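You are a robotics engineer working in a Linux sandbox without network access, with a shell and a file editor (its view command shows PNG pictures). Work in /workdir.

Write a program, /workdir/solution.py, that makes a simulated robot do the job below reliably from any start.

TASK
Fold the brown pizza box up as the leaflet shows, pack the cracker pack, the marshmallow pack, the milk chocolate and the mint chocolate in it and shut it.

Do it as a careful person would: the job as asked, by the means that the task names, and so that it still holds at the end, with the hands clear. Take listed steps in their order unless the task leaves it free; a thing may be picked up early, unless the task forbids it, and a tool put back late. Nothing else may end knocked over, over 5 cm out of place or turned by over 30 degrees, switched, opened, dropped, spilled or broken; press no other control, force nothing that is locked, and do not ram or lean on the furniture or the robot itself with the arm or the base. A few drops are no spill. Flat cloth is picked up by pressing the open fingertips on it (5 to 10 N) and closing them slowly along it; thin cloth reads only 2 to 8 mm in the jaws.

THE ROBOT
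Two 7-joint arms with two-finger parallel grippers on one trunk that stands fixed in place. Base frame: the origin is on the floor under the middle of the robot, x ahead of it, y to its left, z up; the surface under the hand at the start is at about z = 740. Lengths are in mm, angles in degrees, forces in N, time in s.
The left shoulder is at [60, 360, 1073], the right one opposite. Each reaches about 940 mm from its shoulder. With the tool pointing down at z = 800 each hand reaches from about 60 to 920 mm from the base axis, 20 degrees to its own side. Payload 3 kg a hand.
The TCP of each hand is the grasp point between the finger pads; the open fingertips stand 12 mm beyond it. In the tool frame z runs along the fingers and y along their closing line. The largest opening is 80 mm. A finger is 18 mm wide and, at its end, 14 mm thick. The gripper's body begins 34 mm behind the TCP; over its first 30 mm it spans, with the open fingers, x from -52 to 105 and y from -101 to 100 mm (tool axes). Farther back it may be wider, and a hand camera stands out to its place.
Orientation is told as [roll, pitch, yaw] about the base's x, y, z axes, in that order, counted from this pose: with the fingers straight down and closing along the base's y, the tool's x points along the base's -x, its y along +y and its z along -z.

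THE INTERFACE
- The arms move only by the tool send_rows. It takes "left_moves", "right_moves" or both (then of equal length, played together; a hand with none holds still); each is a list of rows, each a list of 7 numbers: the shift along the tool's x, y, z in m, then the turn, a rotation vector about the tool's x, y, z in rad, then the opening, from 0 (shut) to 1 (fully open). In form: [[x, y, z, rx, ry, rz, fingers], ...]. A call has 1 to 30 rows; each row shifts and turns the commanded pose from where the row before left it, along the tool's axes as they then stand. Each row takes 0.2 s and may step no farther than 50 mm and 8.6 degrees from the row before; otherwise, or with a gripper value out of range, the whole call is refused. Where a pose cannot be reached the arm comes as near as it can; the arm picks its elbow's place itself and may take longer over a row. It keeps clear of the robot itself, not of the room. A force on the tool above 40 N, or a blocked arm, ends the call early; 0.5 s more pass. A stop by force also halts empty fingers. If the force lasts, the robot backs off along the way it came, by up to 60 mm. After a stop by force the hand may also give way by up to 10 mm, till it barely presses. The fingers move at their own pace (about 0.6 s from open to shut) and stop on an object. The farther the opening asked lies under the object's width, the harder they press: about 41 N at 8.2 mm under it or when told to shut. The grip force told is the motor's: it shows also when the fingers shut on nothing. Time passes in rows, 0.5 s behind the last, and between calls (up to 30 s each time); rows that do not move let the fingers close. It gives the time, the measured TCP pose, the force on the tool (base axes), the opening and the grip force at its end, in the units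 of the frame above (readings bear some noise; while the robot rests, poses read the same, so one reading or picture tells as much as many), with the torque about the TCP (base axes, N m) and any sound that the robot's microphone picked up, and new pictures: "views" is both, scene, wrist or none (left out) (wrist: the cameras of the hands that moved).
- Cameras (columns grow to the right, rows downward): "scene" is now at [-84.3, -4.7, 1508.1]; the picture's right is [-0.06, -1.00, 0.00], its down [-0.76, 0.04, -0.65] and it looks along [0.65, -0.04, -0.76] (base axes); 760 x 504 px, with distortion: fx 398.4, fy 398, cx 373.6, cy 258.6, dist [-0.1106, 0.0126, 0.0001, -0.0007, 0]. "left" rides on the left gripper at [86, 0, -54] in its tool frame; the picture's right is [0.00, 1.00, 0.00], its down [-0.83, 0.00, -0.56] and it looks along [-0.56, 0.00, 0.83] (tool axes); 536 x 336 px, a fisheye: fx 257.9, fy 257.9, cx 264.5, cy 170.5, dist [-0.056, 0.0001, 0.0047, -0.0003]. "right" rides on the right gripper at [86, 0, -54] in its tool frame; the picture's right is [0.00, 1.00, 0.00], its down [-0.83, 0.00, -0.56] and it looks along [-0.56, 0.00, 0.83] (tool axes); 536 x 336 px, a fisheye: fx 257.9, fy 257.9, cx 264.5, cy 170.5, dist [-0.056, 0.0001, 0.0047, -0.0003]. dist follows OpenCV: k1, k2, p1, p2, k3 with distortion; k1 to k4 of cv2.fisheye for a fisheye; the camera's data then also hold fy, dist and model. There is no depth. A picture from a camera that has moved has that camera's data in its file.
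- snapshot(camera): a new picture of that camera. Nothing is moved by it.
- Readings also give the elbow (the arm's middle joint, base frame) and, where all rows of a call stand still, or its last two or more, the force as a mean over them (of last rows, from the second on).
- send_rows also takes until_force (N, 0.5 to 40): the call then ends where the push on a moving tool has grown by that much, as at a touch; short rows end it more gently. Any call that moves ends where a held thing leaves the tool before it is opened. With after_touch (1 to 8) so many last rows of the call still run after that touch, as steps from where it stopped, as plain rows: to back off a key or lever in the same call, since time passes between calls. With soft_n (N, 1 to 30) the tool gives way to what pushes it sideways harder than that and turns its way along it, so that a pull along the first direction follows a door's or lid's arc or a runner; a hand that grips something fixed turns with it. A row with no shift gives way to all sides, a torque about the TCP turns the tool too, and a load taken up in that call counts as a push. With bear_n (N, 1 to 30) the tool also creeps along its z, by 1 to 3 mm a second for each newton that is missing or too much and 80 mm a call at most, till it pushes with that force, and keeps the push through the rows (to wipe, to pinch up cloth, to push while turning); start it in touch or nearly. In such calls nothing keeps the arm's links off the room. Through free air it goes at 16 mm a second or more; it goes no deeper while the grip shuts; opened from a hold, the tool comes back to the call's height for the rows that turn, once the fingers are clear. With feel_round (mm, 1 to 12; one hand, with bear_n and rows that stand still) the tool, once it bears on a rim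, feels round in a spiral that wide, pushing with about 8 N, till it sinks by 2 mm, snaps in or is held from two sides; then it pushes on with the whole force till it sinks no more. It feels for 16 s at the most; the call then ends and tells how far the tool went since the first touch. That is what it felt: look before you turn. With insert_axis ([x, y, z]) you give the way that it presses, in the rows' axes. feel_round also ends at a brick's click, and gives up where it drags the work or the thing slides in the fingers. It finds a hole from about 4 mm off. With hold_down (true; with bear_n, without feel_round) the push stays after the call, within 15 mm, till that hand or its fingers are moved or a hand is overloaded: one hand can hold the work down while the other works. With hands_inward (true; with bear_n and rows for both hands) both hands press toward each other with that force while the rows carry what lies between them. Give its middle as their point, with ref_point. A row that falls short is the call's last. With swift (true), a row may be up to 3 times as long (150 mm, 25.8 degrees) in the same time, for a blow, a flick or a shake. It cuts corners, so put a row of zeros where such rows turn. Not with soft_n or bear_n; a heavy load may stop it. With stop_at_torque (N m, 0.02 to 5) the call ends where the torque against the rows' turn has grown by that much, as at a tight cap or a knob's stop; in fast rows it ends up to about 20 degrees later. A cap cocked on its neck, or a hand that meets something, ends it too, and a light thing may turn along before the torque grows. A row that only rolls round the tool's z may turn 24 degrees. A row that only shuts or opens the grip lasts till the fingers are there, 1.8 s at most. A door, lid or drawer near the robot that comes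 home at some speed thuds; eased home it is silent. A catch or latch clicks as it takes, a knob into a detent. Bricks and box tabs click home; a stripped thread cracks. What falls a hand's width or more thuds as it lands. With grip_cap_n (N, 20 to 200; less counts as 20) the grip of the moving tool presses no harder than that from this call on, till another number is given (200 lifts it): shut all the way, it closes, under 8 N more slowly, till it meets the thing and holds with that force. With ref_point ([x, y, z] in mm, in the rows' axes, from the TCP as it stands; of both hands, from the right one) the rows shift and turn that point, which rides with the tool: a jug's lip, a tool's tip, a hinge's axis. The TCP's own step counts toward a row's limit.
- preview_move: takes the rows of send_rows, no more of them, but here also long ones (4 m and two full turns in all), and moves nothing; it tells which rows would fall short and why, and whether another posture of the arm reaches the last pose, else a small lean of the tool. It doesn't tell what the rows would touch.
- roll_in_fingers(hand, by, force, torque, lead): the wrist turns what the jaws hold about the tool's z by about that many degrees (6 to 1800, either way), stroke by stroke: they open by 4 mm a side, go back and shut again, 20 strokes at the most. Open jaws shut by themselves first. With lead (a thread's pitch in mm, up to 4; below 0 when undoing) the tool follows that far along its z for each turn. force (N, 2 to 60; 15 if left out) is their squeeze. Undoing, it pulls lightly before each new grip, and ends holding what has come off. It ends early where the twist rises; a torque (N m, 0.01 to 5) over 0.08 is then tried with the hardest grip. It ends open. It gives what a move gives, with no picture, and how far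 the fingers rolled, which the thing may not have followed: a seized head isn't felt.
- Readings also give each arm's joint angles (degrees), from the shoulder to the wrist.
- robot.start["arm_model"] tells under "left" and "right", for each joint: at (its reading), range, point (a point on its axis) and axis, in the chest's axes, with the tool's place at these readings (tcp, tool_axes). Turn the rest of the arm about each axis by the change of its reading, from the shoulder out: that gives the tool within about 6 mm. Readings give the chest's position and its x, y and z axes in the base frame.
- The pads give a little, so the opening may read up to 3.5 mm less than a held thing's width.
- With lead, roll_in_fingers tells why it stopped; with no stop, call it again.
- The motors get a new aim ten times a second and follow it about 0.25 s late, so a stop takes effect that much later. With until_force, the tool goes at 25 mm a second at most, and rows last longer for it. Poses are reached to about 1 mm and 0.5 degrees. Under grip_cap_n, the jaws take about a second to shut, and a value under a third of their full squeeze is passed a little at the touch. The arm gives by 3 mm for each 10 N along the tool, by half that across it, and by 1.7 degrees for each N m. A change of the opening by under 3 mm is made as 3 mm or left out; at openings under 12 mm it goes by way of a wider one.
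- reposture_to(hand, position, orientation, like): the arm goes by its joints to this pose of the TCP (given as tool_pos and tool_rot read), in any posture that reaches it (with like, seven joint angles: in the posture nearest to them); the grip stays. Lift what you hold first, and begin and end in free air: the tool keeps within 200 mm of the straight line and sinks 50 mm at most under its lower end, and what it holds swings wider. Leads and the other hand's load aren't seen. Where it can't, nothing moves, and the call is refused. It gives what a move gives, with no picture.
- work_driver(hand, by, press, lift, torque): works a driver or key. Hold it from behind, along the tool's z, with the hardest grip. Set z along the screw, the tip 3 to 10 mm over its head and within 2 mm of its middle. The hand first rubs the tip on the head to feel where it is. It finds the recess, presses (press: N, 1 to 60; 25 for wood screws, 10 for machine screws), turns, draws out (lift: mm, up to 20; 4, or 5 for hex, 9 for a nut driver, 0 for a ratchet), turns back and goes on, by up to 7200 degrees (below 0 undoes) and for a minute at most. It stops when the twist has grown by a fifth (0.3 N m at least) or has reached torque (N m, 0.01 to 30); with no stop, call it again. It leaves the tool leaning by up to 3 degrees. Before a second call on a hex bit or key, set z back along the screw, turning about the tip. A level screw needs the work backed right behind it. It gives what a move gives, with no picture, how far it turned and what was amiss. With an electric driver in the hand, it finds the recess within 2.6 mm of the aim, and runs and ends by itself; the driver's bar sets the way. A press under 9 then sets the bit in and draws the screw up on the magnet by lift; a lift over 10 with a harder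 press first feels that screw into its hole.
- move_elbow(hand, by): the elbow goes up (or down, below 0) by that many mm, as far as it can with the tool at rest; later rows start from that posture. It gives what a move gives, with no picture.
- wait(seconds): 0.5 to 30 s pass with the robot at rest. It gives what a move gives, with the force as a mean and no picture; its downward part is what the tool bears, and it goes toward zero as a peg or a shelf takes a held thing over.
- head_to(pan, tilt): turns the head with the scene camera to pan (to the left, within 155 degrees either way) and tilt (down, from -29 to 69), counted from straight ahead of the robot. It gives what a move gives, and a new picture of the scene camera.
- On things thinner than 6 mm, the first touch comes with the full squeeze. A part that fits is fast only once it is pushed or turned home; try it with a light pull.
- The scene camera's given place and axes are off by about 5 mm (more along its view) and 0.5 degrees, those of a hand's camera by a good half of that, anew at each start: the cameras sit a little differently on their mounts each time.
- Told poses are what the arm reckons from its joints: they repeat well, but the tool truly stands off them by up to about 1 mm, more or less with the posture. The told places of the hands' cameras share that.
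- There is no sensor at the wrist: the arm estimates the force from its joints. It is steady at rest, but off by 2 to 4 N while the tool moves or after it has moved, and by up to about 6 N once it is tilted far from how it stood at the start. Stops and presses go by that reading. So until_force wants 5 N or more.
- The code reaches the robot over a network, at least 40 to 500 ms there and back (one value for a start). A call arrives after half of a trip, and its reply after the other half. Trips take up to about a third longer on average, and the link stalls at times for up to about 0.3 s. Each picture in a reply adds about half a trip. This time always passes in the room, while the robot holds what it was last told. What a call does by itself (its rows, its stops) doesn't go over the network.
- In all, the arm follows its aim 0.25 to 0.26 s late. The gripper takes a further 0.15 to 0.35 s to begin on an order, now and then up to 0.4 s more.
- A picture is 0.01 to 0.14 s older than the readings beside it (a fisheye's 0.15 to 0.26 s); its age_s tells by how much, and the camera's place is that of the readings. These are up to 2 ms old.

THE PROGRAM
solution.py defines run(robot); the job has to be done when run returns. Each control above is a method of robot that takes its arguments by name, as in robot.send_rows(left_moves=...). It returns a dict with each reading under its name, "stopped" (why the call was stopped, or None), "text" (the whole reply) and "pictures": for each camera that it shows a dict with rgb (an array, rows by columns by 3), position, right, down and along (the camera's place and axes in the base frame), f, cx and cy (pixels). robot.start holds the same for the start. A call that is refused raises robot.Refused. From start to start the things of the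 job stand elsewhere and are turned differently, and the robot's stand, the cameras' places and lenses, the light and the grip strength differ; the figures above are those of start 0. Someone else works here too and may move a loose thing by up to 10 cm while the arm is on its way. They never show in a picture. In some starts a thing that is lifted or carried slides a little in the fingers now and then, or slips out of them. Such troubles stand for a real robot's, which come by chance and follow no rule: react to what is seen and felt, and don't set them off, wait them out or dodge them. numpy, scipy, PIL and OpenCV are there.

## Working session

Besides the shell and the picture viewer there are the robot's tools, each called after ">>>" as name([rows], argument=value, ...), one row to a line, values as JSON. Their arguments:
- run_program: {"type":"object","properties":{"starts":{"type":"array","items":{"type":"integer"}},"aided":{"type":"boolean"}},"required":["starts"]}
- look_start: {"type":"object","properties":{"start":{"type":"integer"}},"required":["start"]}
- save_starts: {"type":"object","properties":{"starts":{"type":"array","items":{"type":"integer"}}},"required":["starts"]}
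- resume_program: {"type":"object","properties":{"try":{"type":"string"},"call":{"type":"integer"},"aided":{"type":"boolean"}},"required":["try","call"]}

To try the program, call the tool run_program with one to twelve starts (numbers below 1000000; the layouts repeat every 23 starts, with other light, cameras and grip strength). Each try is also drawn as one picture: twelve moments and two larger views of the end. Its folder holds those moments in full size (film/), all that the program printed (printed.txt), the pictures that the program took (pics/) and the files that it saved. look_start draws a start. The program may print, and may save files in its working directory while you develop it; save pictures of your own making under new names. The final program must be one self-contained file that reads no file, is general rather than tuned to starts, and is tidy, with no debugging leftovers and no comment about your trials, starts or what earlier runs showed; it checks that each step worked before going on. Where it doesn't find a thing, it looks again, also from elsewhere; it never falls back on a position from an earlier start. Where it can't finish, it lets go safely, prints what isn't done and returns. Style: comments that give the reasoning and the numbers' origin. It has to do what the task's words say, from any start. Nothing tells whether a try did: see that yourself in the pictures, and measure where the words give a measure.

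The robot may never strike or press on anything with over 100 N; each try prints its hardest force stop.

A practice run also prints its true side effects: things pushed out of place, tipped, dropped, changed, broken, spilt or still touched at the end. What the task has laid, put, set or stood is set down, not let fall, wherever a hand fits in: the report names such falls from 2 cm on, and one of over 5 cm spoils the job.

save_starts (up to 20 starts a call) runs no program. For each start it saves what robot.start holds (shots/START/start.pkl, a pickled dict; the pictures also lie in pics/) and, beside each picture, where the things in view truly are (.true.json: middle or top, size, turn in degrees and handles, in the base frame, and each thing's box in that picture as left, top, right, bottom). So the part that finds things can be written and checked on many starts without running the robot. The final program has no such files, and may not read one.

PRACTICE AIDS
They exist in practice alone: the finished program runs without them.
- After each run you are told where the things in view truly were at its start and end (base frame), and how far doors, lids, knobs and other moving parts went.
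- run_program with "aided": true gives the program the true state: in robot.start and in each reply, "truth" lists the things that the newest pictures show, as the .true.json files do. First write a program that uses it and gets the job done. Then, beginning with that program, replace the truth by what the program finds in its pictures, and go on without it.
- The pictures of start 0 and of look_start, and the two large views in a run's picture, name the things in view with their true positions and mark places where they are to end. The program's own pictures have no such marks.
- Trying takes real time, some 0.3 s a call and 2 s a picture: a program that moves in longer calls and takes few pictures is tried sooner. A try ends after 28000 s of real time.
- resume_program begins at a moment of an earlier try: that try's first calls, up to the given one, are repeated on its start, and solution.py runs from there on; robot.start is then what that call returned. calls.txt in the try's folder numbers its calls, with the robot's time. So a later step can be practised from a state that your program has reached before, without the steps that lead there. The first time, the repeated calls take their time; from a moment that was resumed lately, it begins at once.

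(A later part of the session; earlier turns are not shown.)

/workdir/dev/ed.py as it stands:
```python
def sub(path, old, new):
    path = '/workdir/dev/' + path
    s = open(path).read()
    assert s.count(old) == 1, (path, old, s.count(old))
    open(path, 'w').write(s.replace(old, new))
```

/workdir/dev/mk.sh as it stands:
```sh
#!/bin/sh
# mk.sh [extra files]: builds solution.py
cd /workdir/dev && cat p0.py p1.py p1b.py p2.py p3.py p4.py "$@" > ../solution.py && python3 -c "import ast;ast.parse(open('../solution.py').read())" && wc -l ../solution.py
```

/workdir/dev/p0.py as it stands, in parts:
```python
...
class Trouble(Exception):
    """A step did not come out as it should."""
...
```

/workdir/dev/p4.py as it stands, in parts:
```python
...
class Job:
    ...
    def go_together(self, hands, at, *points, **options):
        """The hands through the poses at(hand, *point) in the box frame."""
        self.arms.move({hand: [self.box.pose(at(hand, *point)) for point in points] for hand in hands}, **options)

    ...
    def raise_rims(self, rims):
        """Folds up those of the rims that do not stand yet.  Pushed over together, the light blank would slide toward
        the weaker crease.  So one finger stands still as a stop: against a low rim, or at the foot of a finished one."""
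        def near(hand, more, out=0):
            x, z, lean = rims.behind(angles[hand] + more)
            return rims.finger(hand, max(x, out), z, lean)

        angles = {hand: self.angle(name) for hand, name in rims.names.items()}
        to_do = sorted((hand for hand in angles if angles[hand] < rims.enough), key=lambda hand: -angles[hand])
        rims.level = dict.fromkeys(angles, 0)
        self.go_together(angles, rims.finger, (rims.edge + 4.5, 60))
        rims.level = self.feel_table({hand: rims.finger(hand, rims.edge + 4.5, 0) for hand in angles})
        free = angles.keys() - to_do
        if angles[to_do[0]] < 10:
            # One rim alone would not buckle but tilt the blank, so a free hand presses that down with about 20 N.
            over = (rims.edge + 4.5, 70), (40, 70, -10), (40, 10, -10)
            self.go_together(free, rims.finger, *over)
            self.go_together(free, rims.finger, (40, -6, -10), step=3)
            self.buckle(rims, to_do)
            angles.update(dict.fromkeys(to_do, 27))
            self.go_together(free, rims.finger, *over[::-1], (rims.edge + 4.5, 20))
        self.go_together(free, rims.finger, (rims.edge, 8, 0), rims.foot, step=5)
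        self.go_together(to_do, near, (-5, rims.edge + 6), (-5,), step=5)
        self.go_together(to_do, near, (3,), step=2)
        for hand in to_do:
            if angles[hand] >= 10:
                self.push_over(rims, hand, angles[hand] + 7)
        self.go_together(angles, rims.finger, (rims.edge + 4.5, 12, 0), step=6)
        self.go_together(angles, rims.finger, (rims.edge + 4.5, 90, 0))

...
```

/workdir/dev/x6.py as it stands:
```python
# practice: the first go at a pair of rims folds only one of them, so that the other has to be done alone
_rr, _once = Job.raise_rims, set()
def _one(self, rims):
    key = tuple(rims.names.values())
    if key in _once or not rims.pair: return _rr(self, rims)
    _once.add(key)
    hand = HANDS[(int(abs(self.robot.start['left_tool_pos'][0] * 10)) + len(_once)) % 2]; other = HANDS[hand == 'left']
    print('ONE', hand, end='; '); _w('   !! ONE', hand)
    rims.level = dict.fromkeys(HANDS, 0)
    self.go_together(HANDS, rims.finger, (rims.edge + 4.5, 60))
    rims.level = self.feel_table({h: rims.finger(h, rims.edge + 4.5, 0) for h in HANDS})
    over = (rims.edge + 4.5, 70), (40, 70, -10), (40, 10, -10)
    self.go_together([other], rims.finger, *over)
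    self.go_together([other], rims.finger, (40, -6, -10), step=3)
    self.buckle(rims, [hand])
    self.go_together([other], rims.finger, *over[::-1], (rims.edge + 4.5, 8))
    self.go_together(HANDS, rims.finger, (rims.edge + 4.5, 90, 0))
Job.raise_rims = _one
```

```bash
cd /workdir; L=runs/064_start107/log.txt; grep -nE "^(8[0-9]|9[0-5]|10[4-9]|11[0-6]) |->" $L | sed -n 1,38p | cut -c1-210; echo ...; awk '/^31[0-9] /{f=1} /^338 /{f=0} f' $L | grep -v "snapshot\|>> look\|>> locate" | cut -c1-210
```

```text
175:80 t133 L5R5 | [-138, 25, 72] F[1, -1, -1] o0.0 | [139, 25, 73] F[-1, 1, -1] o0.0 
177:81 t134 L3R3 | [-138, 25, 16] F[-1, -1, -2] o0.0 | [139, 25, 18] F[-1, 1, 0] o0.0 
178:82 t136 L8R8 | [-138, 25, 13] F[0, 0, -1] o0.0 | [138, 24, 13] F[1, 1, 0] o10.0 stopped in row 8 (right hand): the force on the tool passed its limit at 40
179:83 t138 L4R4 | [-138, 24, 13] F[-1, 0, -1] o0.0 | [139, 26, 13] F[-1, -1, 3] o0.0 
180:84 t140 L7 | [-46, 24, 25] F[-1, 0, -1] o0.0 | [139, 25, 13] F[-1, 2, 4] o0.0 
181:85 t142 L6 | [-45, 25, 16] F[-2, -1, 15] o0.0 | [139, 25, 13] F[-1, 3, 3] o0.0 
183:86 t143 R2 | [-45, 25, 16] F[-3, -1, 15] o0.0 | [138, 25, 13] F[-1, 2, 0] o0.0 
184:87 t146 R10 | [-45, 25, 16] F[-3, -1, 15] o0.0 | [133, 25, 14] F[9, -1, 2] o0.0 
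185:88 t148 R5 | [-46, 25, 16] F[-4, -1, 16] o0.0 | [133, 25, 20] F[4, 2, -1] o0.0 
186:89 t151 R14 | [-49, 27, 16] F[-13, -2, 18] o0.0 | [129, 26, 21] F[21, 2, 0] o0.0 
187:90 t152 R2 | [-49, 27, 16] F[-13, -1, 18] o0.0 | [127, 26, 22] F[21, 0, 0] o0.0 
188:91 t153 R2 | [-49, 27, 16] F[-13, -1, 18] o0.0 | [126, 26, 21] F[22, -1, 1] o0.0 
189:92 t158 R21 | [-47, 27, 16] F[-7, 2, 15] o0.0 | [105, 25, 48] F[1, 0, 1] o0.0 
190:93 t160 R6 | [-47, 27, 16] F[-7, 1, 15] o0.0 | [128, 25, 38] F[-2, 1, 1] o0.0 
191:94 t162 R3 | [-46, 27, 16] F[-6, 2, 15] o0.0 | [135, 25, 43] F[-2, 0, -2] o0.0 
192:95 t163 R2 | [-46, 27, 16] F[-7, 1, 16] o0.0 | [141, 25, 35] F[0, -1, 0] o0.0 
207:      -> left side 0
210:      -> right side 16
213:104 t176 L5R5 | [-138, 24, 73] F[1, 0, -1] o0.0 | [140, 25, 72] F[-1, 0, -1] o0.0 
215:105 t177 L3R3 | [-138, 24, 17] F[1, 0, -1] o0.0 | [140, 25, 17] F[0, 0, 2] o0.0 
216:106 t180 L8R8 | [-138, 24, 13] F[0, 1, 0] o0.0 | [140, 25, 13] F[-1, -1, 0] o0.0 
217:107 t181 L3R3 | [-134, 24, 13] F[1, 1, -2] o0.0 | [136, 25, 14] F[-1, 0, 0] o0.0 
218:108 t182 L2R2 | [-135, 24, 14] F[0, 1, -1] o0.0 | [135, 25, 16] F[0, -1, -2] o0.0 
220:109 t189 R30 | [-136, 25, 13] F[-3, 1, -1] o0.0 | [65, 25, 38] F[3, 1, 1] o0.0 
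221:110 t190 R2 | [-136, 25, 13] F[-4, 1, -1] o0.0 | [62, 26, 36] F[5, 1, 6] o0.0 
222:111 t200 wait  | [-136, 25, 13] F[-4, 1, -1] o0.0 | [62, 26, 35] F[3, 1, 5] o0.0 
223:112 t203 R7 | [-135, 24, 13] F[1, 0, -1] o0.0 | [87, 25, 50] F[0, 0, 0] o0.0 
224:113 t205 R8 | [-135, 25, 13] F[1, 1, -1] o0.0 | [90, 27, 42] F[0, 2, 0] o10.0 stopped in row 7 (right hand): the force on the tool passed its limit at 44
225:114 t207 L6R6 | [-135, 24, 13] F[0, 0, -1] o0.0 | [90, 24, 17] F[0, -1, 1] o0.0 
226:115 t209 L9R9 | [-140, 25, 24] F[0, -1, -2] o0.0 | [139, 24, 26] F[-1, -1, 0] o0.0 
227:116 t210 L2R2 | [-140, 24, 102] F[1, -1, -2] o0.0 | [140, 23, 103] F[-1, 3, -1] o0.0 
240:      -> left side 0
243:      -> right side 82
285:      -> left side 82
288:      -> right side 82
314:      -> left front ear 89
317:      -> right back ear 85
342:      -> left back ear 88
...
311 t614 ['fold_wings'] box [505, -131, -88] err [-1.5, -1.1, 0.6] share [0.7] true {'right back ear': 83, 'right side': 89, 'left back ear': 87, 'left side': 89, 'right front ear': 90, 'left front ear': 90, 'f
        >> measure left wing
      measured left wing 0 q 0.59
      -> left wing 0
        >> measure right wing
      measured right wing 87 q 0.56
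      -> right wing 88
      >> keep_place
      >> raise_rims
312 t620 L7R7 | [-126, 228, 73] F[1, -1, -1] o0.0 | [126, 227, 72] F[-1, 1, 1] o0.0 
        >> feel_table
313 t621 L3R3 | [-126, 228, 18] F[-1, -1, 0] o0.0 | [127, 227, 18] F[0, 2, 3] o0.0 
314 t623 L9R9 | [-126, 228, 13] F[-1, 0, 2] o0.0 | [127, 227, 13] F[-2, 0, 3] o0.0 
315 t625 R6 | [-125, 228, 13] F[-1, -1, 3] o0.0 | [47, 227, 23] F[0, 1, -1] o0.0 
316 t627 R6 | [-125, 228, 13] F[0, 0, 3] o0.0 | [47, 228, 16] F[2, -6, 19] o0.0 
        >> buckle
317 t628 L1 | [-125, 228, 13] F[-1, 1, 1] o0.0 | [47, 228, 16] F[2, -5, 19] o0.0 
318 t631 L10 | [-123, 230, 13] F[-14, -2, 3] o0.0 | [48, 229, 16] F[5, -2, 18] o0.0 
319 t633 L5 | [-123, 230, 18] F[-10, 3, -4] o0.0 | [49, 229, 16] F[5, -3, 19] o0.0 
320 t636 L11 | [-119, 230, 18] F[-20, 0, -2] o0.0 | [52, 230, 16] F[12, -2, 18] o0.0 
321 t637 L4 | [-118, 231, 18] F[-21, 0, -2] o0.0 | [53, 230, 16] F[11, -1, 18] o0.0 
322 t639 L4 | [-118, 231, 18] F[-21, 0, -2] o0.0 | [53, 230, 16] F[11, -1, 18] o0.0 
323 t640 L4 | [-118, 231, 18] F[-21, 0, -2] o0.0 | [53, 230, 16] F[11, -1, 18] o0.0 
324 t642 L4 | [-118, 231, 18] F[-21, 0, -2] o0.0 | [53, 230, 16] F[11, -1, 18] o0.0 
325 t646 L20 | [-117, 231, 21] F[-20, 0, -3] o0.0 | [53, 230, 16] F[11, -1, 18] o0.0 
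326 t648 L6 | [-133, 228, 16] F[1, 0, -1] o0.0 | [49, 230, 16] F[5, 0, 17] o0.0 
327 t650 L3 | [-140, 228, 18] F[1, 1, -1] o0.0 | [49, 230, 16] F[5, 0, 17] o0.0 
328 t651 L2 | [-145, 228, 16] F[1, 1, -1] o0.0 | [49, 230, 16] F[5, 0, 17] o0.0 
329 t653 R7 | [-145, 227, 15] F[0, 0, 0] o0.0 | [126, 228, 34] F[0, 0, -2] o0.0 
330 t656 R11 | [-145, 227, 15] F[0, 0, -1] o0.0 | [85, 227, 15] F[-1, 2, 0] o0.0 
331 t658 L6 | [-144, 231, 12] F[2, 1, 1] o9.6 | [85, 227, 15] F[-3, 2, -1] o0.0 stopped in row 6 (left hand): the force on the tool passed its limit at 44 
332 t660 L6R6 | [-123, 225, 14] F[-1, 0, 0] o0.0 | [85, 227, 15] F[-1, -3, 0] o0.0 
333 t661 L3 | [-122, 225, 19] F[-2, -1, -1] o0.0 | [86, 227, 15] F[1, -3, 0] o0.0 
        >> push_over left
334 t665 L30 | [-98, 228, 40] F[1, 0, 0] o0.0 | [95, 228, 15] F[-1, 0, 0] o0.0 stopped in row 15 (left hand): the force on the tool passed its limit at 40
335 t670 L23R23 | [-59, 228, 22] F[0, 0, 0] o0.0 | [86, 228, 15] F[-1, 0, -1] o0.0 
336 t674 wait  | [-59, 228, 22] F[0, 0, 0] o0.0 | [86, 228, 15] F[-1, 0, -1] o0.0 
337 t676 L9 | [-84, 228, 41] F[1, 0, -1] o0.0 | [86, 228, 15] F[0, 1, -1] o0.0 
```

```bash
cd /workdir/dev; python3 - <<'E'
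from ed import sub
sub('p4.py','''            # One rim alone would not buckle but tilt the blank, so a free hand presses that down with about 20 N.
            over = (rims.edge + 4.5, 70), (40, 70, -10), (40, 10, -10)
            self.go_together(free, rims.finger, *over)
            self.go_together(free, rims.finger, (40, -6, -10), step=3)''','''            # One rim alone would not buckle but tilt the blank, so a free hand presses that down with about 22 N,
            # just inside its own rim: farther in, the wrists would meet.
            over = (rims.edge + 4.5, 70), (48, 70, -2), (48, 10, -2)
            self.go_together(free, rims.finger, *over)
            self.go_together(free, rims.finger, (48, -8, -2), step=3)''')
s=open('x6.py').read().replace('(40, 70, -10), (40, 10, -10)','(48, 70, -2), (48, 10, -2)').replace('(40, -6, -10)','(48, -8, -2)')
s+='''
def _stop(self): raise Trouble('practice ends')
Job.fold_flap = _stop
'''
open('x6.py','w').write(s)
E
cd ..; dev/mk.sh hook.py x6.py
```

```text
2012 ../solution.py
```

>>> run_program(starts=[105,107,102,108], aided=true)

```text
start 105: the program ran to its end; ended at 632 s after 313 calls; force stops 7, the hardest at 42 N; side effects: none; picture: runs/065_start105/film.png
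truly, at the start (base frame, mm): brown pizza box middle [542.0, -115.0, 741.0], turned -142.0 degrees; cracker pack middle [821.0, -51.0, 751.0], turned -45.0 degrees; brown pizza box inside top [543.0, -116.0, 743.0], turned -142.0 degrees; marshmallow pack middle [721.0, 11.0, 752.0], turned -46.0 degrees; milk chocolate middle [679.0, 158.0, 748.0], turned -72.0 degrees; mint chocolate middle [565.0, 131.0, 748.0], turned -14.0 degrees; brown pizza box back wall middle [609.0, -200.0, 741.0], turned to -0.0 degrees (shut 90.0, open 0.0); brown pizza box right back ear middle [528.0, -263.0, 741.0], turned to 0.0 degrees (shut 90.0, open 0.0); brown pizza box lid middle [673.0, -280.0, 741.0], turned to 0.0 degrees (shut 90.0, open 0.0); brown pizza box right lid wing middle [602.0, -341.0, 741.0], turned to 0.0 degrees (shut 90.0, open 0.0); brown pizza box right side middle [461.0, -179.0, 741.0], turned to 0.0 degrees (shut 90.0, open 0.0); brown pizza box left back ear middle [690.0, -135.0, 741.0], turned to 0.0 degrees (shut 90.0, open 0.0); brown pizza box left lid wing middle [748.0, -225.0, 741.0], turned to 0.0 degrees (shut 90.0, open 0.0); brown pizza box left side middle [623.0, -51.0, 741.0], turned to 0.0 degrees (shut 90.0, open 0.0); brown pizza box lid flap middle [734.0, -358.0, 741.0], turned to 0.0 degrees (shut 90.0, open 0.0); brown pizza box front wall middle [475.0, -30.0, 741.0], turned to -0.0 degrees (shut 90.0, open 0.0)
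truly, at the end (base frame, mm): brown pizza box middle [459.0, -32.0, 742.0], turned -84.0 degrees; cracker pack middle [814.0, 237.0, 751.0], turned -44.0 degrees; brown pizza box inside top [461.0, -32.0, 743.0], turned -84.0 degrees; marshmallow pack middle [788.0, 135.0, 752.0], turned -46.0 degrees; milk chocolate middle [684.0, 153.0, 748.0], turned -74.0 degrees; mint chocolate middle [565.0, 131.0, 748.0], turned -14.0 degrees; brown pizza box right side middle [467.0, -111.0, 766.0], turned to 89.1 degrees (shut 90.0, open 0.0); brown pizza box right back ear middle [547.0, -76.0, 766.0], turned to 83.6 degrees (shut 90.0, open 0.0); brown pizza box left side middle [451.0, 47.0, 766.0], turned to 89.1 degrees (shut 90.0, open 0.0); brown pizza box wall top middle [378.0, -40.0, 790.0], turned to 88.4 degrees (shut 90.0, open 0.0)
truly, parts that move: brown pizza box back wall turns from 90 (shut) to 0 (open) degrees: -0 at the start, -0.9 to 1.7 on the way, -0 at the end; brown pizza box right back ear turns from 90 (shut) to 0 (open) degrees: 0 at the start, -7.4 to 147.9 on the way, 83.6 at the end; brown pizza box lid turns from 90 (shut) to 0 (open) degrees: 0 at the start, -0.1 to 0.1 on the way, 0 at the end; brown pizza box right lid wing turns from 90 (shut) to 0 (open) degrees: 0 at the start, 0 to 157.7 on the way, 90.3 at the end; brown pizza box right side turns from 90 (shut) to 0 (open) degrees: 0 at the start, 0 to 139.6 on the way, 89.1 at the end; brown pizza box left back ear turns from 90 (shut) to 0 (open) degrees: 0 at the start, -10.4 to 148.2 on the way, 86.8 at the end; brown pizza box left lid wing turns from 90 (shut) to 0 (open) degrees: 0 at the start, -0.1 to 15.9 on the way, 12.2 at the end; brown pizza box left side turns from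 90 (shut) to 0 (open) degrees: 0 at the start, 0 to 141.1 on the way, 89.1 at the end
survey 13 t19; set_out 64 t110; ONE left; fold_sides 131 t256; fold_ears 165 t328; 197 ['roll_in'] stopped in row 4 (left hand): the held thing left the tool; 
fold_front 210 t423; ONE right; 284 ['feel_table'] stopped in row 3 (left hand): the force on the tool passed i
286 ['feel_table'] stopped in row 11 (left hand): the force on the tool passed 
287 ['feel_table'] stopped in row 10 (left hand): the force on the tool passed 
288 ['feel_table'] stopped in row 9 (left hand): the force on the tool passed i
Letting go, since stopped in row 9 (left hand): the force on the tool passed its limit at 41 N (the readings are from after the stop); the commanded pose is now the measured one.
299 ['feel_table'] stopped in row 9 (left hand): the force on the tool passed i
300 ['feel_table'] stopped in row 11 (left hand): the force on the tool passed 
301 ['feel_table'] stopped in row 9 (left hand): the force on the tool passed i
Letting go, since stopped in row 9 (left hand): the force on the tool passed its limit at 41 N (the readings are from after the stop); the commanded pose is now the measured one.
fold_wings 309 t620; Stopped at folding the wings: it did not work in 5 goes.  Not done: folding the wings, folding the flap, packing, shutting the lid.
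let_go 311 t625;

start 107: the program ran to its end; ended at 730 s after 365 calls; force stops 0; side effects: none; picture: runs/065_start107/film.png
truly, at the start (base frame, mm): brown pizza box middle [518.0, -94.0, 741.0], turned -110.0 degrees; cracker pack middle [852.0, 61.0, 751.0], turned 169.0 degrees; brown pizza box inside top [520.0, -95.0, 743.0], turned -110.0 degrees; marshmallow pack middle [705.0, 227.0, 752.0], turned -7.0 degrees; milk chocolate middle [610.0, 123.0, 748.0], turned -18.0 degrees; mint chocolate middle [694.0, 71.0, 748.0], turned 69.0 degrees; brown pizza box right back ear middle [584.0, -228.0, 741.0], turned to 0.0 degrees (shut 90.0, open 0.0); brown pizza box right lid wing middle [688.0, -255.0, 741.0], turned to 0.0 degrees (shut 90.0, open 0.0); brown pizza box back wall middle [620.0, -131.0, 741.0], turned to -0.0 degrees (shut 90.0, open 0.0); brown pizza box lid middle [717.0, -167.0, 741.0], turned to 0.0 degrees (shut 90.0, open 0.0); brown pizza box right side middle [483.0, -191.0, 741.0], turned to 0.0 degrees (shut 90.0, open 0.0); brown pizza box lid flap middle [809.0, -200.0, 741.0], turned to 0.0 degrees (shut 90.0, open 0.0); brown pizza box left front ear middle [450.0, 40.0, 741.0], turned to -0.0 degrees (shut 90.0, open 0.0); brown pizza box left lid wing middle [751.0, -80.0, 741.0], turned to 0.0 degrees (shut 90.0, open 0.0); brown pizza box left side middle [553.0, 3.0, 741.0], turned to 0.0 degrees (shut 90.0, open 0.0); brown pizza box left back ear middle [654.0, -35.0, 741.0], turned to 0.0 degrees (shut 90.0, open 0.0)
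truly, at the end (base frame, mm): brown pizza box middle [497.0, -109.0, 741.0], turned -87.0 degrees; cracker pack middle [822.0, 302.0, 751.0], turned 169.0 degrees; brown pizza box inside top [498.0, -109.0, 743.0], turned -87.0 degrees; marshmallow pack middle [708.0, 231.0, 752.0], turned -7.0 degrees; milk chocolate middle [610.0, 123.0, 748.0], turned -18.0 degrees; mint chocolate middle [706.0, 126.0, 748.0], turned 69.0 degrees; brown pizza box right side middle [501.0, -188.0, 766.0], turned to 89.1 degrees (shut 90.0, open 0.0); brown pizza box right back ear middle [583.0, -157.0, 766.0], turned to 84.1 degrees (shut 90.0, open 0.0); brown pizza box wall top middle [416.0, -113.0, 790.0], turned to 88.2 degrees (shut 90.0, open 0.0); brown pizza box inner wall middle [420.0, -113.0, 766.0], turned to 90.9 degrees (shut 90.0, open 0.0); brown pizza box front wall middle [412.0, -113.0, 766.0], turned to 89.4 degrees (shut 90.0, open 0.0); brown pizza box right lid wing middle [714.0, -173.0, 760.0], turned to 89.4 degrees (shut 90.0, open 0.0); brown pizza box back wall middle [605.0, -104.0, 741.0], turned to -0.0 degrees (shut 90.0, open 0.0)
truly, parts that move: brown pizza box right back ear turns from 90 (shut) to 0 (open) degrees: 0 at the start, -6.8 to 148.4 on the way, 84.1 at the end; brown pizza box right lid wing turns from 90 (shut) to 0 (open) degrees: 0 at the start, 0 to 155.1 on the way, 89.4 at the end; brown pizza box back wall turns from 90 (shut) to 0 (open) degrees: -0 at the start, -0.9 to 1.6 on the way, -0 at the end; brown pizza box lid turns from 90 (shut) to 0 (open) degrees: 0 at the start, -0.6 to 0.2 on the way, 0 at the end; brown pizza box right side turns from 90 (shut) to 0 (open) degrees: 0 at the start, 0 to 139.4 on the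 way, 89.1 at the end; brown pizza box lid flap turns from 90 (shut) to 0 (open) degrees: 0 at the start, 0 to 0.2 on the way, 0.2 at the end; brown pizza box left front ear turns from 90 (shut) to 0 (open) degrees: -0 at the start, -9.6 to 148.5 on the way, 89.6 at the end; brown pizza box left lid wing turns from 90 (shut) to 0 (open) degrees: 0 at the start, 0 to 154 on the way, 88.4 at the end
survey 13 t20; set_out 79 t129; ONE right; fold_sides 147 t277; fold_ears 181 t349; 213 ['roll_in'] stopped in row 4 (left hand): the held thing left the tool; 
fold_front 226 t441; ONE left; Letting go, since the fingers missed the edge.
fold_wings 361 t716; Stopped at folding the flap: practice ends.  Not done: folding the flap, packing, shutting the lid.
let_go 363 t723;

start 102: the program ran to its end; ended at 556 s after 279 calls; force stops 0; side effects: none; picture: runs/065_start102/film.png
truly, at the start (base frame, mm): brown pizza box middle [507.0, -164.0, 741.0], turned -113.0 degrees; cracker pack middle [822.0, 71.0, 751.0], turned 51.0 degrees; brown pizza box inside top [509.0, -164.0, 743.0], turned -113.0 degrees; marshmallow pack middle [701.0, 135.0, 752.0], turned -178.0 degrees; milk chocolate middle [547.0, 24.0, 748.0], turned -66.0 degrees; mint chocolate middle [528.0, 121.0, 748.0], turned -133.0 degrees; brown pizza box back wall middle [607.0, -206.0, 741.0], turned to -0.0 degrees (shut 90.0, open 0.0); brown pizza box right side middle [467.0, -259.0, 741.0], turned to 0.0 degrees (shut 90.0, open 0.0); brown pizza box right back ear middle [566.0, -300.0, 741.0], turned to 0.0 degrees (shut 90.0, open 0.0); brown pizza box left side middle [547.0, -68.0, 741.0], turned to -0.0 degrees (shut 90.0, open 0.0); brown pizza box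 left back ear middle [646.0, -110.0, 741.0], turned to 0.0 degrees (shut 90.0, open 0.0); brown pizza box lid middle [702.0, -245.0, 741.0], turned to 0.0 degrees (shut 90.0, open 0.0); brown pizza box front wall middle [407.0, -122.0, 741.0], turned to -0.0 degrees (shut 90.0, open 0.0); brown pizza box right lid wing middle [668.0, -332.0, 741.0], turned to 0.0 degrees (shut 90.0, open 0.0); brown pizza box right front ear middle [366.0, -216.0, 741.0], turned to -0.0 degrees (shut 90.0, open 0.0); brown pizza box wall top middle [382.0, -111.0, 741.0], turned to -0.0 degrees (shut 90.0, open 0.0)
truly, at the end (base frame, mm): brown pizza box middle [500.0, -99.0, 742.0], turned -89.0 degrees; cracker pack middle [810.0, 201.0, 751.0], turned 51.0 degrees; brown pizza box inside top [502.0, -99.0, 743.0], turned -89.0 degrees; marshmallow pack middle [701.0, 135.0, 752.0], turned -178.0 degrees; milk chocolate middle [605.0, 91.0, 748.0], turned -96.0 degrees; mint chocolate middle [528.0, 121.0, 748.0], turned -133.0 degrees; brown pizza box right side middle [502.0, -178.0, 766.0], turned to 89.1 degrees (shut 90.0, open 0.0); brown pizza box right back ear middle [585.0, -149.0, 766.0], turned to 83.6 degrees (shut 90.0, open 0.0); brown pizza box wall top middle [419.0, -100.0, 790.0], turned to 88.3 degrees (shut 90.0, open 0.0); brown pizza box inner wall middle [423.0, -100.0, 766.0], turned to 90.8 degrees (shut 90.0, open 0.0); brown pizza box front wall middle [416.0, -100.0, 766.0], turned to 89.4 degrees (shut 90.0, open 0.0); brown pizza box right lid wing middle [716.0, -168.0, 760.0], turned to 88.8 degrees (shut 90.0, open 0.0); brown pizza box back wall middle [608.0, -96.0, 742.0], turned to -0.0 degrees (shut 90.0, open 0.0)
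truly, parts that move: brown pizza box back wall turns from 90 (shut) to 0 (open) degrees: -0 at the start, -0.9 to 1.8 on the way, -0 at the end; brown pizza box right side turns from 90 (shut) to 0 (open) degrees: 0 at the start, 0 to 140.6 on the way, 89.1 at the end; brown pizza box right back ear turns from 90 (shut) to 0 (open) degrees: 0 at the start, -9.5 to 148 on the way, 83.6 at the end; brown pizza box left side turns from 90 (shut) to 0 (open) degrees: -0 at the start, -0 to 141.2 on the way, 89.1 at the end; brown pizza box left back ear turns from 90 (shut) to 0 (open) degrees: 0 at the start, -10.8 to 147.7 on the way, 86.5 at the end; brown pizza box lid turns from 90 (shut) to 0 (open) degrees: 0 at the start, -0.6 to 0.5 on the way, 0 at the end; brown pizza box front wall turns from 90 (shut) to 0 (open) degrees: -0 at the start, -0 to 91.2 on the way, 89.4 at the end; brown pizza box right lid wing turns from 90 (shut) to 0 (open) degrees: 0 at the start, 0 to 154.3 on the way, 88.8 at the end
survey 13 t19; 37 ['lay_aside'] stopped in row 6 (left hand): the held thing left the tool; 
The cracker pack slipped out.
set_out 69 t117; ONE right; fold_sides 137 t265; fold_ears 171 t335; 203 ['roll_in'] stopped in row 4 (left hand): the held thing left the tool; 
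fold_front 216 t426; ONE left; fold_wings 275 t544; Stopped at folding the flap: practice ends.  Not done: folding the flap, packing, shutting the lid.
let_go 277 t550;

start 108: the program ran to its end; ended at 747 s after 390 calls; force stops 0; side effects: none; picture: runs/065_start108/film.png
truly, at the start (base frame, mm): brown pizza box middle [544.0, -37.0, 741.0], turned -138.0 degrees; cracker pack middle [735.0, 48.0, 751.0], turned -152.0 degrees; brown pizza box inside top [545.0, -39.0, 743.0], turned -138.0 degrees; marshmallow pack middle [882.0, 154.0, 752.0], turned 81.0 degrees; milk chocolate middle [528.0, 164.0, 748.0], turned 49.0 degrees; mint chocolate middle [675.0, 189.0, 748.0], turned 170.0 degrees; brown pizza box right lid wing middle [620.0, -258.0, 741.0], turned to 0.0 degrees (shut 90.0, open 0.0); brown pizza box right back ear middle [541.0, -186.0, 741.0], turned to 0.0 degrees (shut 90.0, open 0.0); brown pizza box lid middle [687.0, -193.0, 741.0], turned to 0.0 degrees (shut 90.0, open 0.0); brown pizza box back wall middle [617.0, -117.0, 741.0], turned to -0.0 degrees (shut 90.0, open 0.0); brown pizza box inner wall middle [435.0, 83.0, 741.0], turned to -0.0 degrees (shut 90.0, open 0.0); brown pizza box left front ear middle [546.0, 113.0, 741.0], turned to -0.0 degrees (shut 90.0, open 0.0); brown pizza box right side middle [468.0, -107.0, 741.0], turned to 0.0 degrees (shut 90.0, open 0.0); brown pizza box wall top middle [453.0, 63.0, 741.0], turned to -0.0 degrees (shut 90.0, open 0.0); brown pizza box lid flap middle [753.0, -266.0, 741.0], turned to 0.0 degrees (shut 90.0, open 0.0); brown pizza box left lid wing middle [758.0, -133.0, 741.0], turned to 0.0 degrees (shut 90.0, open 0.0)
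truly, at the end (base frame, mm): brown pizza box middle [512.0, -107.0, 742.0], turned -84.0 degrees; cracker pack middle [761.0, 133.0, 751.0], turned -152.0 degrees; brown pizza box inside top [514.0, -107.0, 743.0], turned -84.0 degrees; marshmallow pack middle [805.0, 254.0, 752.0], turned 81.0 degrees; milk chocolate middle [586.0, 188.0, 748.0], turned 49.0 degrees; mint chocolate middle [675.0, 189.0, 748.0], turned 170.0 degrees; brown pizza box right side middle [520.0, -186.0, 766.0], turned to 88.8 degrees (shut 90.0, open 0.0); brown pizza box wall top middle [432.0, -115.0, 790.0], turned to 83.2 degrees (shut 90.0, open 0.0); brown pizza box right back ear middle [601.0, -151.0, 766.0], turned to 83.4 degrees (shut 90.0, open 0.0); brown pizza box inner wall middle [436.0, -115.0, 767.0], turned to 95.9 degrees (shut 90.0, open 0.0); brown pizza box front wall middle [428.0, -115.0, 766.0], turned to 89.4 degrees (shut 90.0, open 0.0)
truly, parts that move: brown pizza box right lid wing turns from 90 (shut) to 0 (open) degrees: 0 at the start, 0 to 155 on the way, 88.8 at the end; brown pizza box right back ear turns from 90 (shut) to 0 (open) degrees: 0 at the start, -7.8 to 148.4 on the way, 83.4 at the end; brown pizza box lid turns from 90 (shut) to 0 (open) degrees: 0 at the start, 0 to 0.2 on the way, 0 at the end; brown pizza box back wall turns from 90 (shut) to 0 (open) degrees: -0 at the start, -0.9 to 1.4 on the way, -0.1 at the end; brown pizza box inner wall turns from 90 (shut) to 0 (open) degrees: -0 at the start, -0 to 107.2 on the way, 95.9 at the end; brown pizza box left front ear turns from 90 (shut) to 0 (open) degrees: -0 at the start, -6.4 to 148.7 on the way, 89.6 at the end; brown pizza box right side turns from 90 (shut) to 0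 (open) degrees: 0 at the start, 0 to 139.9 on the way, 88.8 at the end; brown pizza box wall top turns from 90 (shut) to 0 (open) degrees: -0 at the start, -0 to 98.6 on the way, 83.2 at the end
survey 13 t19; set_out 109 t180; ONE left; fold_sides 177 t323; 187 ['turn_ears']  (row 2: the arm would meet the other arm; short by 18.0 mm and 0.0 degrees)
188 ['turn_ears']  (row 1: the arm would meet the other arm; short by 10.0 mm and 0.0 degrees)
Letting go, since a pose is out of reach.
fold_ears 212 t394; 239 ['roll_in'] stopped in row 4 (left hand): the held thing left the tool; 
245 ['roll_in'] stopped in row 4 (left hand): the held thing left the tool; 
fold_front 265 t500; ONE right; Letting go, since the fingers missed the edge.
fold_wings 386 t735; Stopped at folding the wings: it did not work in 5 goes.  Not done: folding the wings, folding the flap, packing, shutting the lid.
let_go 388 t741;
```

```bash
cd /workdir; cat > /tmp/w.sh <<'E'
awk '/>> fold_wings/{f=1} f' runs/$1/log.txt | grep -v "snapshot\|>> look\|>> locate\|reposture\|>> measure\|-> \|>> rims_stand\|>> feel\|L1R1\|23[0-9]\] F.*23[0-9]\] F" | sed -E "s/true \{'right back.*'(inner wall|wall top|front wall)': [0-9]+,? ?/true {/; s/ o0.0 / /g; s/est \{.*//" | cut -c1-170
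E
chmod +x /tmp/w.sh; /tmp/w.sh 065_start108 | head -150
```

```text
  >> fold_wings
    >> fold_pair wing
      >> keep_place
   !! ONE right
266 t504 L7R7 | [-126, 227, 73] F[0, 0, 1] | [127, 226, 72] F[1, 1, 1] 
267 t505 L3R3 | [-126, 227, 18] F[0, -2, 1] | [127, 226, 17] F[1, 1, 2] 
268 t507 L8R8 | [-126, 227, 12] F[0, 0, 2] | [127, 227, 13] F[2, 0, 4] 
269 t509 L6 | [-56, 227, 22] F[0, -1, 1] | [127, 226, 13] F[3, 0, 5] 
270 t511 L6 | [-56, 228, 14] F[-5, -7, 20] | [127, 226, 13] F[2, 2, 3] 
      >> buckle
271 t512 R2 | [-56, 228, 14] F[-4, -7, 19] | [126, 226, 13] F[2, 1, 2] 
272 t514 R10 | [-56, 228, 14] F[-4, -7, 20] | [123, 226, 13] F[10, 1, 1] 
273 t516 R5 | [-56, 228, 14] F[-5, -7, 20] | [123, 226, 20] F[8, 2, -2] 
274 t519 R13 | [-59, 231, 14] F[-12, -5, 22] | [119, 226, 20] F[19, 1, -1] 
275 t521 R6 | [-61, 232, 14] F[-15, -4, 22] | [117, 227, 20] F[23, 1, 2] 
276 t522 R3 | [-62, 232, 14] F[-16, -4, 22] | [116, 227, 21] F[25, 2, 1] 
277 t527 R20 | [-62, 232, 14] F[-15, -3, 21] | [101, 227, 46] F[13, -2, 9] 
278 t529 R6 | [-59, 232, 14] F[-10, -1, 20] | [115, 226, 35] F[0, 1, 2] 
279 t530 R3 | [-59, 232, 14] F[-10, -2, 20] | [122, 226, 39] F[1, 1, 2] 
280 t531 R2 | [-59, 232, 14] F[-9, -1, 20] | [128, 226, 35] F[1, 0, 1] 
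281 t533 L7 | [-126, 227, 20] F[0, 0, 1] | [129, 226, 35] F[1, 0, 1] 
282 t535 L3R3 | [-128, 227, 101] F[0, -1, 1] | [128, 226, 102] F[1, 1, 2] 
288 t539 ['fold_wings'] box [508, -106, -86] err [-0.0, -0.2, -0.1] share [0.67] true {} 
      measured left wing 0 q 0.69
      measured right wing 21 q 0.71
      >> keep_place
      >> raise_rims
289 t546 L7R7 | [-126, 225, 74] F[-1, -1, 0] | [127, 226, 72] F[1, 1, 1] 
290 t548 L3R3 | [-126, 227, 18] F[-2, -1, 2] | [127, 227, 17] F[1, 1, 1] 
291 t550 L8R8 | [-126, 226, 12] F[-1, 0, 2] | [126, 227, 13] F[0, 1, 3] 
292 t551 L3R3 | [-123, 227, 13] F[-2, 0, 1] | [122, 227, 14] F[2, 0, 1] 
293 t552 L3R3 | [-123, 227, 13] F[-3, 0, 1] | [121, 227, 17] F[3, 0, 0] 
        >> push_over right
294 t559 R30 | [-124, 227, 13] F[-6, -1, 2] | [63, 227, 32] F[5, 0, 3] 
295 t560 R4 | [-124, 227, 13] F[-5, -1, 2] | [58, 228, 26] F[4, 0, 4] 
296 t564 wait  | [-124, 227, 13] F[-5, 0, 1] | [58, 228, 25] F[3, 0, 4] 
297 t566 R9 | [-122, 227, 13] F[-1, -1, 0] | [84, 227, 44] F[1, 0, 2] 
298 t568 R7 | [-123, 227, 13] F[-3, -1, 1] | [86, 228, 16] F[3, 0, 1] 
299 t570 L8R8 | [-127, 227, 24] F[0, 0, 1] | [128, 227, 25] F[0, -1, 0] 
300 t572 L2R2 | [-128, 227, 102] F[0, -2, 1] | [128, 227, 103] F[0, 0, 0] 
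306 t576 ['fold_wings'] box [508, -107, -86] err [-0.6, -0.9, 0.0] share [0.64, 0.63] true {} 
      measured left wing 0 q 0.62
      measured right wing 84 q 0.54
      >> keep_place
      >> raise_rims
307 t582 L7R7 | [-128, 227, 73] F[-1, 0, 1] | [128, 227, 72] F[1, 1, 1] 
308 t583 L3R3 | [-127, 227, 18] F[1, -1, 1] | [128, 227, 18] F[1, 1, 1] 
309 t585 L8R8 | [-127, 226, 12] F[-1, -1, 2] | [128, 227, 13] F[2, 0, 4] 
310 t587 R6 | [-128, 226, 13] F[1, -1, 2] | [58, 227, 22] F[1, 1, 2] 
311 t589 R6 | [-128, 227, 12] F[1, -1, 2] | [58, 228, 15] F[3, -6, 22] 
        >> buckle
312 t590 L1 | [-126, 227, 13] F[1, -1, 2] | [58, 228, 15] F[3, -6, 21] 
313 t592 L10 | [-122, 227, 13] F[-8, 0, 2] | [58, 229, 15] F[3, -5, 22] 
314 t594 L5 | [-121, 227, 19] F[-5, 1, 0] | [58, 229, 15] F[3, -5, 21] 
315 t597 L14 | [-117, 229, 20] F[-18, -1, 1] | [62, 231, 15] F[10, -1, 21] 
316 t599 L5 | [-114, 230, 20] F[-24, -1, 3] | [65, 231, 15] F[13, -1, 20] 
317 t604 L20 | [-96, 226, 42] F[-1, -1, 1] | [61, 231, 15] F[9, 1, 20] 
318 t605 L6 | [-116, 227, 34] F[-1, 0, 1] | [61, 231, 15] F[9, 1, 20] 
319 t606 L3 | [-123, 226, 38] F[0, -1, 1] | [61, 231, 15] F[9, 1, 20] 
320 t608 L2 | [-128, 226, 34] F[0, 0, 2] | [61, 231, 15] F[8, 1, 20] 
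321 t610 R7 | [-129, 226, 34] F[0, 0, 1] | [128, 227, 32] F[0, 1, 2] 
322 t612 R11 | [-129, 226, 34] F[-1, 1, 0] | [87, 227, 15] F[1, 0, 1] 
323 t614 L6 | [-121, 226, 14] F[-1, -1, 1] | [87, 227, 15] F[1, 0, 1] 
324 t616 L3 | [-119, 227, 20] F[-1, 0, 1] | [87, 227, 15] F[1, 0, 1] 
        >> push_over left
325 t622 L30 | [-60, 227, 26] F[2, -1, 2] | [87, 227, 15] F[1, -1, 1] 
326 t623 L3 | [-57, 227, 22] F[0, -2, 1] | [87, 227, 15] F[1, -1, 1] 
327 t627 wait  | [-57, 227, 22] F[-1, -2, 1] | [87, 227, 15] F[1, -1, 1] 
328 t629 L9 | [-83, 226, 41] F[1, -1, 0] | [87, 227, 15] F[1, -1, 1] 
329 t632 L7 | [-85, 226, 14] F[0, 1, 2] | [87, 227, 15] F[1, -1, 1] 
330 t634 L8R8 | [-128, 227, 23] F[1, 0, 1] | [130, 227, 24] F[1, 0, 1] 
331 t635 L2R2 | [-129, 227, 101] F[0, 0, 0] | [130, 226, 101] F[0, 0, 1] 
337 t641 ['fold_wings'] box [510, -109, -85] err [-1.9, -1.3, -0.0] share [0.62, 0.61] true {} 
      measured left wing 0 q 0.61
      measured right wing 84 q 0.59
      >> keep_place
      >> raise_rims
338 t647 L7R7 | [-127, 227, 72] F[0, -1, 0] | [126, 226, 72] F[1, 1, 1] 
339 t648 L3R3 | [-126, 228, 17] F[0, 0, 1] | [126, 226, 18] F[0, 0, 1] 
340 t650 L8R8 | [-126, 227, 13] F[0, 0, 1] | [125, 226, 13] F[1, 1, 2] 
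341 t652 R6 | [-126, 228, 13] F[0, 0, 1] | [55, 226, 23] F[-1, 1, 1] 
342 t654 R6 | [-126, 227, 13] F[0, 0, 1] | [55, 227, 15] F[4, -5, 20] 
        >> buckle
343 t655 L1 | [-125, 227, 13] F[0, 0, 0] | [55, 227, 15] F[4, -7, 22] 
344 t657 L10 | [-122, 228, 14] F[-11, -1, 4] | [55, 228, 15] F[5, -6, 22] 
345 t659 L5 | [-122, 228, 20] F[-8, 0, -1] | [56, 228, 15] F[5, -6, 22] 
346 t662 L12 | [-118, 230, 21] F[-18, 0, 2] | [59, 230, 15] F[10, -2, 21] 
347 t664 L5 | [-116, 231, 21] F[-21, 0, 2] | [61, 230, 15] F[13, -1, 21] 
348 t665 L3 | [-114, 232, 21] F[-24, -1, 2] | [63, 230, 15] F[15, -1, 21] 
349 t669 L20 | [-94, 227, 43] F[0, -1, 1] | [58, 230, 15] F[9, -1, 21] 
350 t671 L6 | [-115, 227, 35] F[0, -1, 2] | [58, 230, 15] F[8, -1, 20] 
351 t672 L3 | [-122, 227, 39] F[1, 0, 0] | [58, 230, 15] F[8, -1, 20] 
352 t673 L2 | [-128, 228, 36] F[1, -1, 1] | [58, 230, 15] F[8, -1, 20] 
353 t676 R7 | [-128, 228, 35] F[1, -1, 1] | [126, 226, 32] F[1, 1, 1] 
354 t678 R11 | [-127, 228, 35] F[1, -1, 1] | [84, 226, 14] F[1, 1, 1] 
355 t680 L6 | [-121, 228, 16] F[0, -1, 2] | [84, 226, 15] F[0, 1, 1] 
356 t681 L3 | [-118, 227, 21] F[1, 0, 0] | [84, 226, 15] F[0, 1, 1] 
        >> push_over left
357 t688 L30 | [-59, 227, 27] F[-1, -1, 2] | [84, 226, 15] F[0, 1, 1] 
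358 t689 L3 | [-56, 228, 22] F[1, 0, 3] | [84, 226, 15] F[0, 1, 1] 
359 t693 wait  | [-56, 228, 22] F[0, 0, 3] | [84, 226, 15] F[0, 1, 1] 
360 t695 L9 | [-83, 228, 43] F[1, -1, 0] | [84, 226, 15] F[0, 1, 1] 
361 t697 L7 | [-84, 227, 14] F[1, -1, 2] | [84, 226, 15] F[1, 1, 1] 
362 t700 L8R8 | [-127, 228, 24] F[1, -1, 0] | [127, 226, 24] F[-1, 0, 0] 
363 t701 L2R2 | [-127, 228, 102] F[0, -1, 2] | [127, 227, 102] F[0, 0, 0] 
369 t705 ['fold_wings'] box [513, -108, -84] err [-1.2, -1.6, -0.1] share [0.65] true {} 
      measured left wing 0 q 0.66
      measured right wing 84 q 0.6
      >> keep_place
      >> raise_rims
370 t711 L7R7 | [-128, 227, 74] F[0, -1, 1] | [129, 227, 72] F[0, 1, 2] 
371 t712 L3R3 | [-127, 227, 17] F[1, -1, 2] | [127, 227, 17] F[0, 1, 0] 
372 t714 L7R7 | [-128, 227, 12] F[1, 0, 2] | [128, 228, 13] F[2, 0, 3] 
373 t716 R6 | [-127, 227, 12] F[1, 0, 2] | [58, 228, 23] F[0, 1, 1] 
374 t718 R6 | [-128, 227, 13] F[0, 0, 1] | [58, 228, 15] F[3, -4, 23] 
        >> buckle
375 t719 L1 | [-126, 227, 14] F[0, 0, 2] | [58, 228, 15] F[4, -6, 24] 
376 t722 L10 | [-122, 228, 14] F[-9, -1, 3] | [58, 229, 15] F[4, -5, 23] 
377 t724 L5 | [-118, 227, 21] F[-1, -1, 2] | [58, 229, 15] F[4, -5, 23] 
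378 t728 L17 | [-106, 227, 22] F[1, 0, 2] | [58, 229, 15] F[4, -5, 23] 
   !! buckle Trouble('the fingers missed the edge')
   !! raise_rims Trouble('the fingers missed the edge')
      >> let_go
379 t729 L3R3 | [-105, 227, 22] F[1, 0, 2] | [58, 229, 15] F[4, -5, 23] 
380 t730 L5R5 | [-100, 227, 71] F[0, -1, 1] | [56, 227, 54] F[0, 0, 1] 
381 t732 L2R2 | [-100, 227, 120] F[1, -1, 1] | [56, 228, 119] F[1, 0, 1] 
386 t735 ['fold_wings'] box [513, -107, -84] err [-0.3, -1.4, 0.1] share [0.65] true {} 
      measured left wing 0 q 0.55
      measured right wing 84 q 0.6
   !! fold_pair Trouble('it did not work in 5 goes')
   !! fold_wings Trouble('it did not work in 5 goes')
  >> let_go
```

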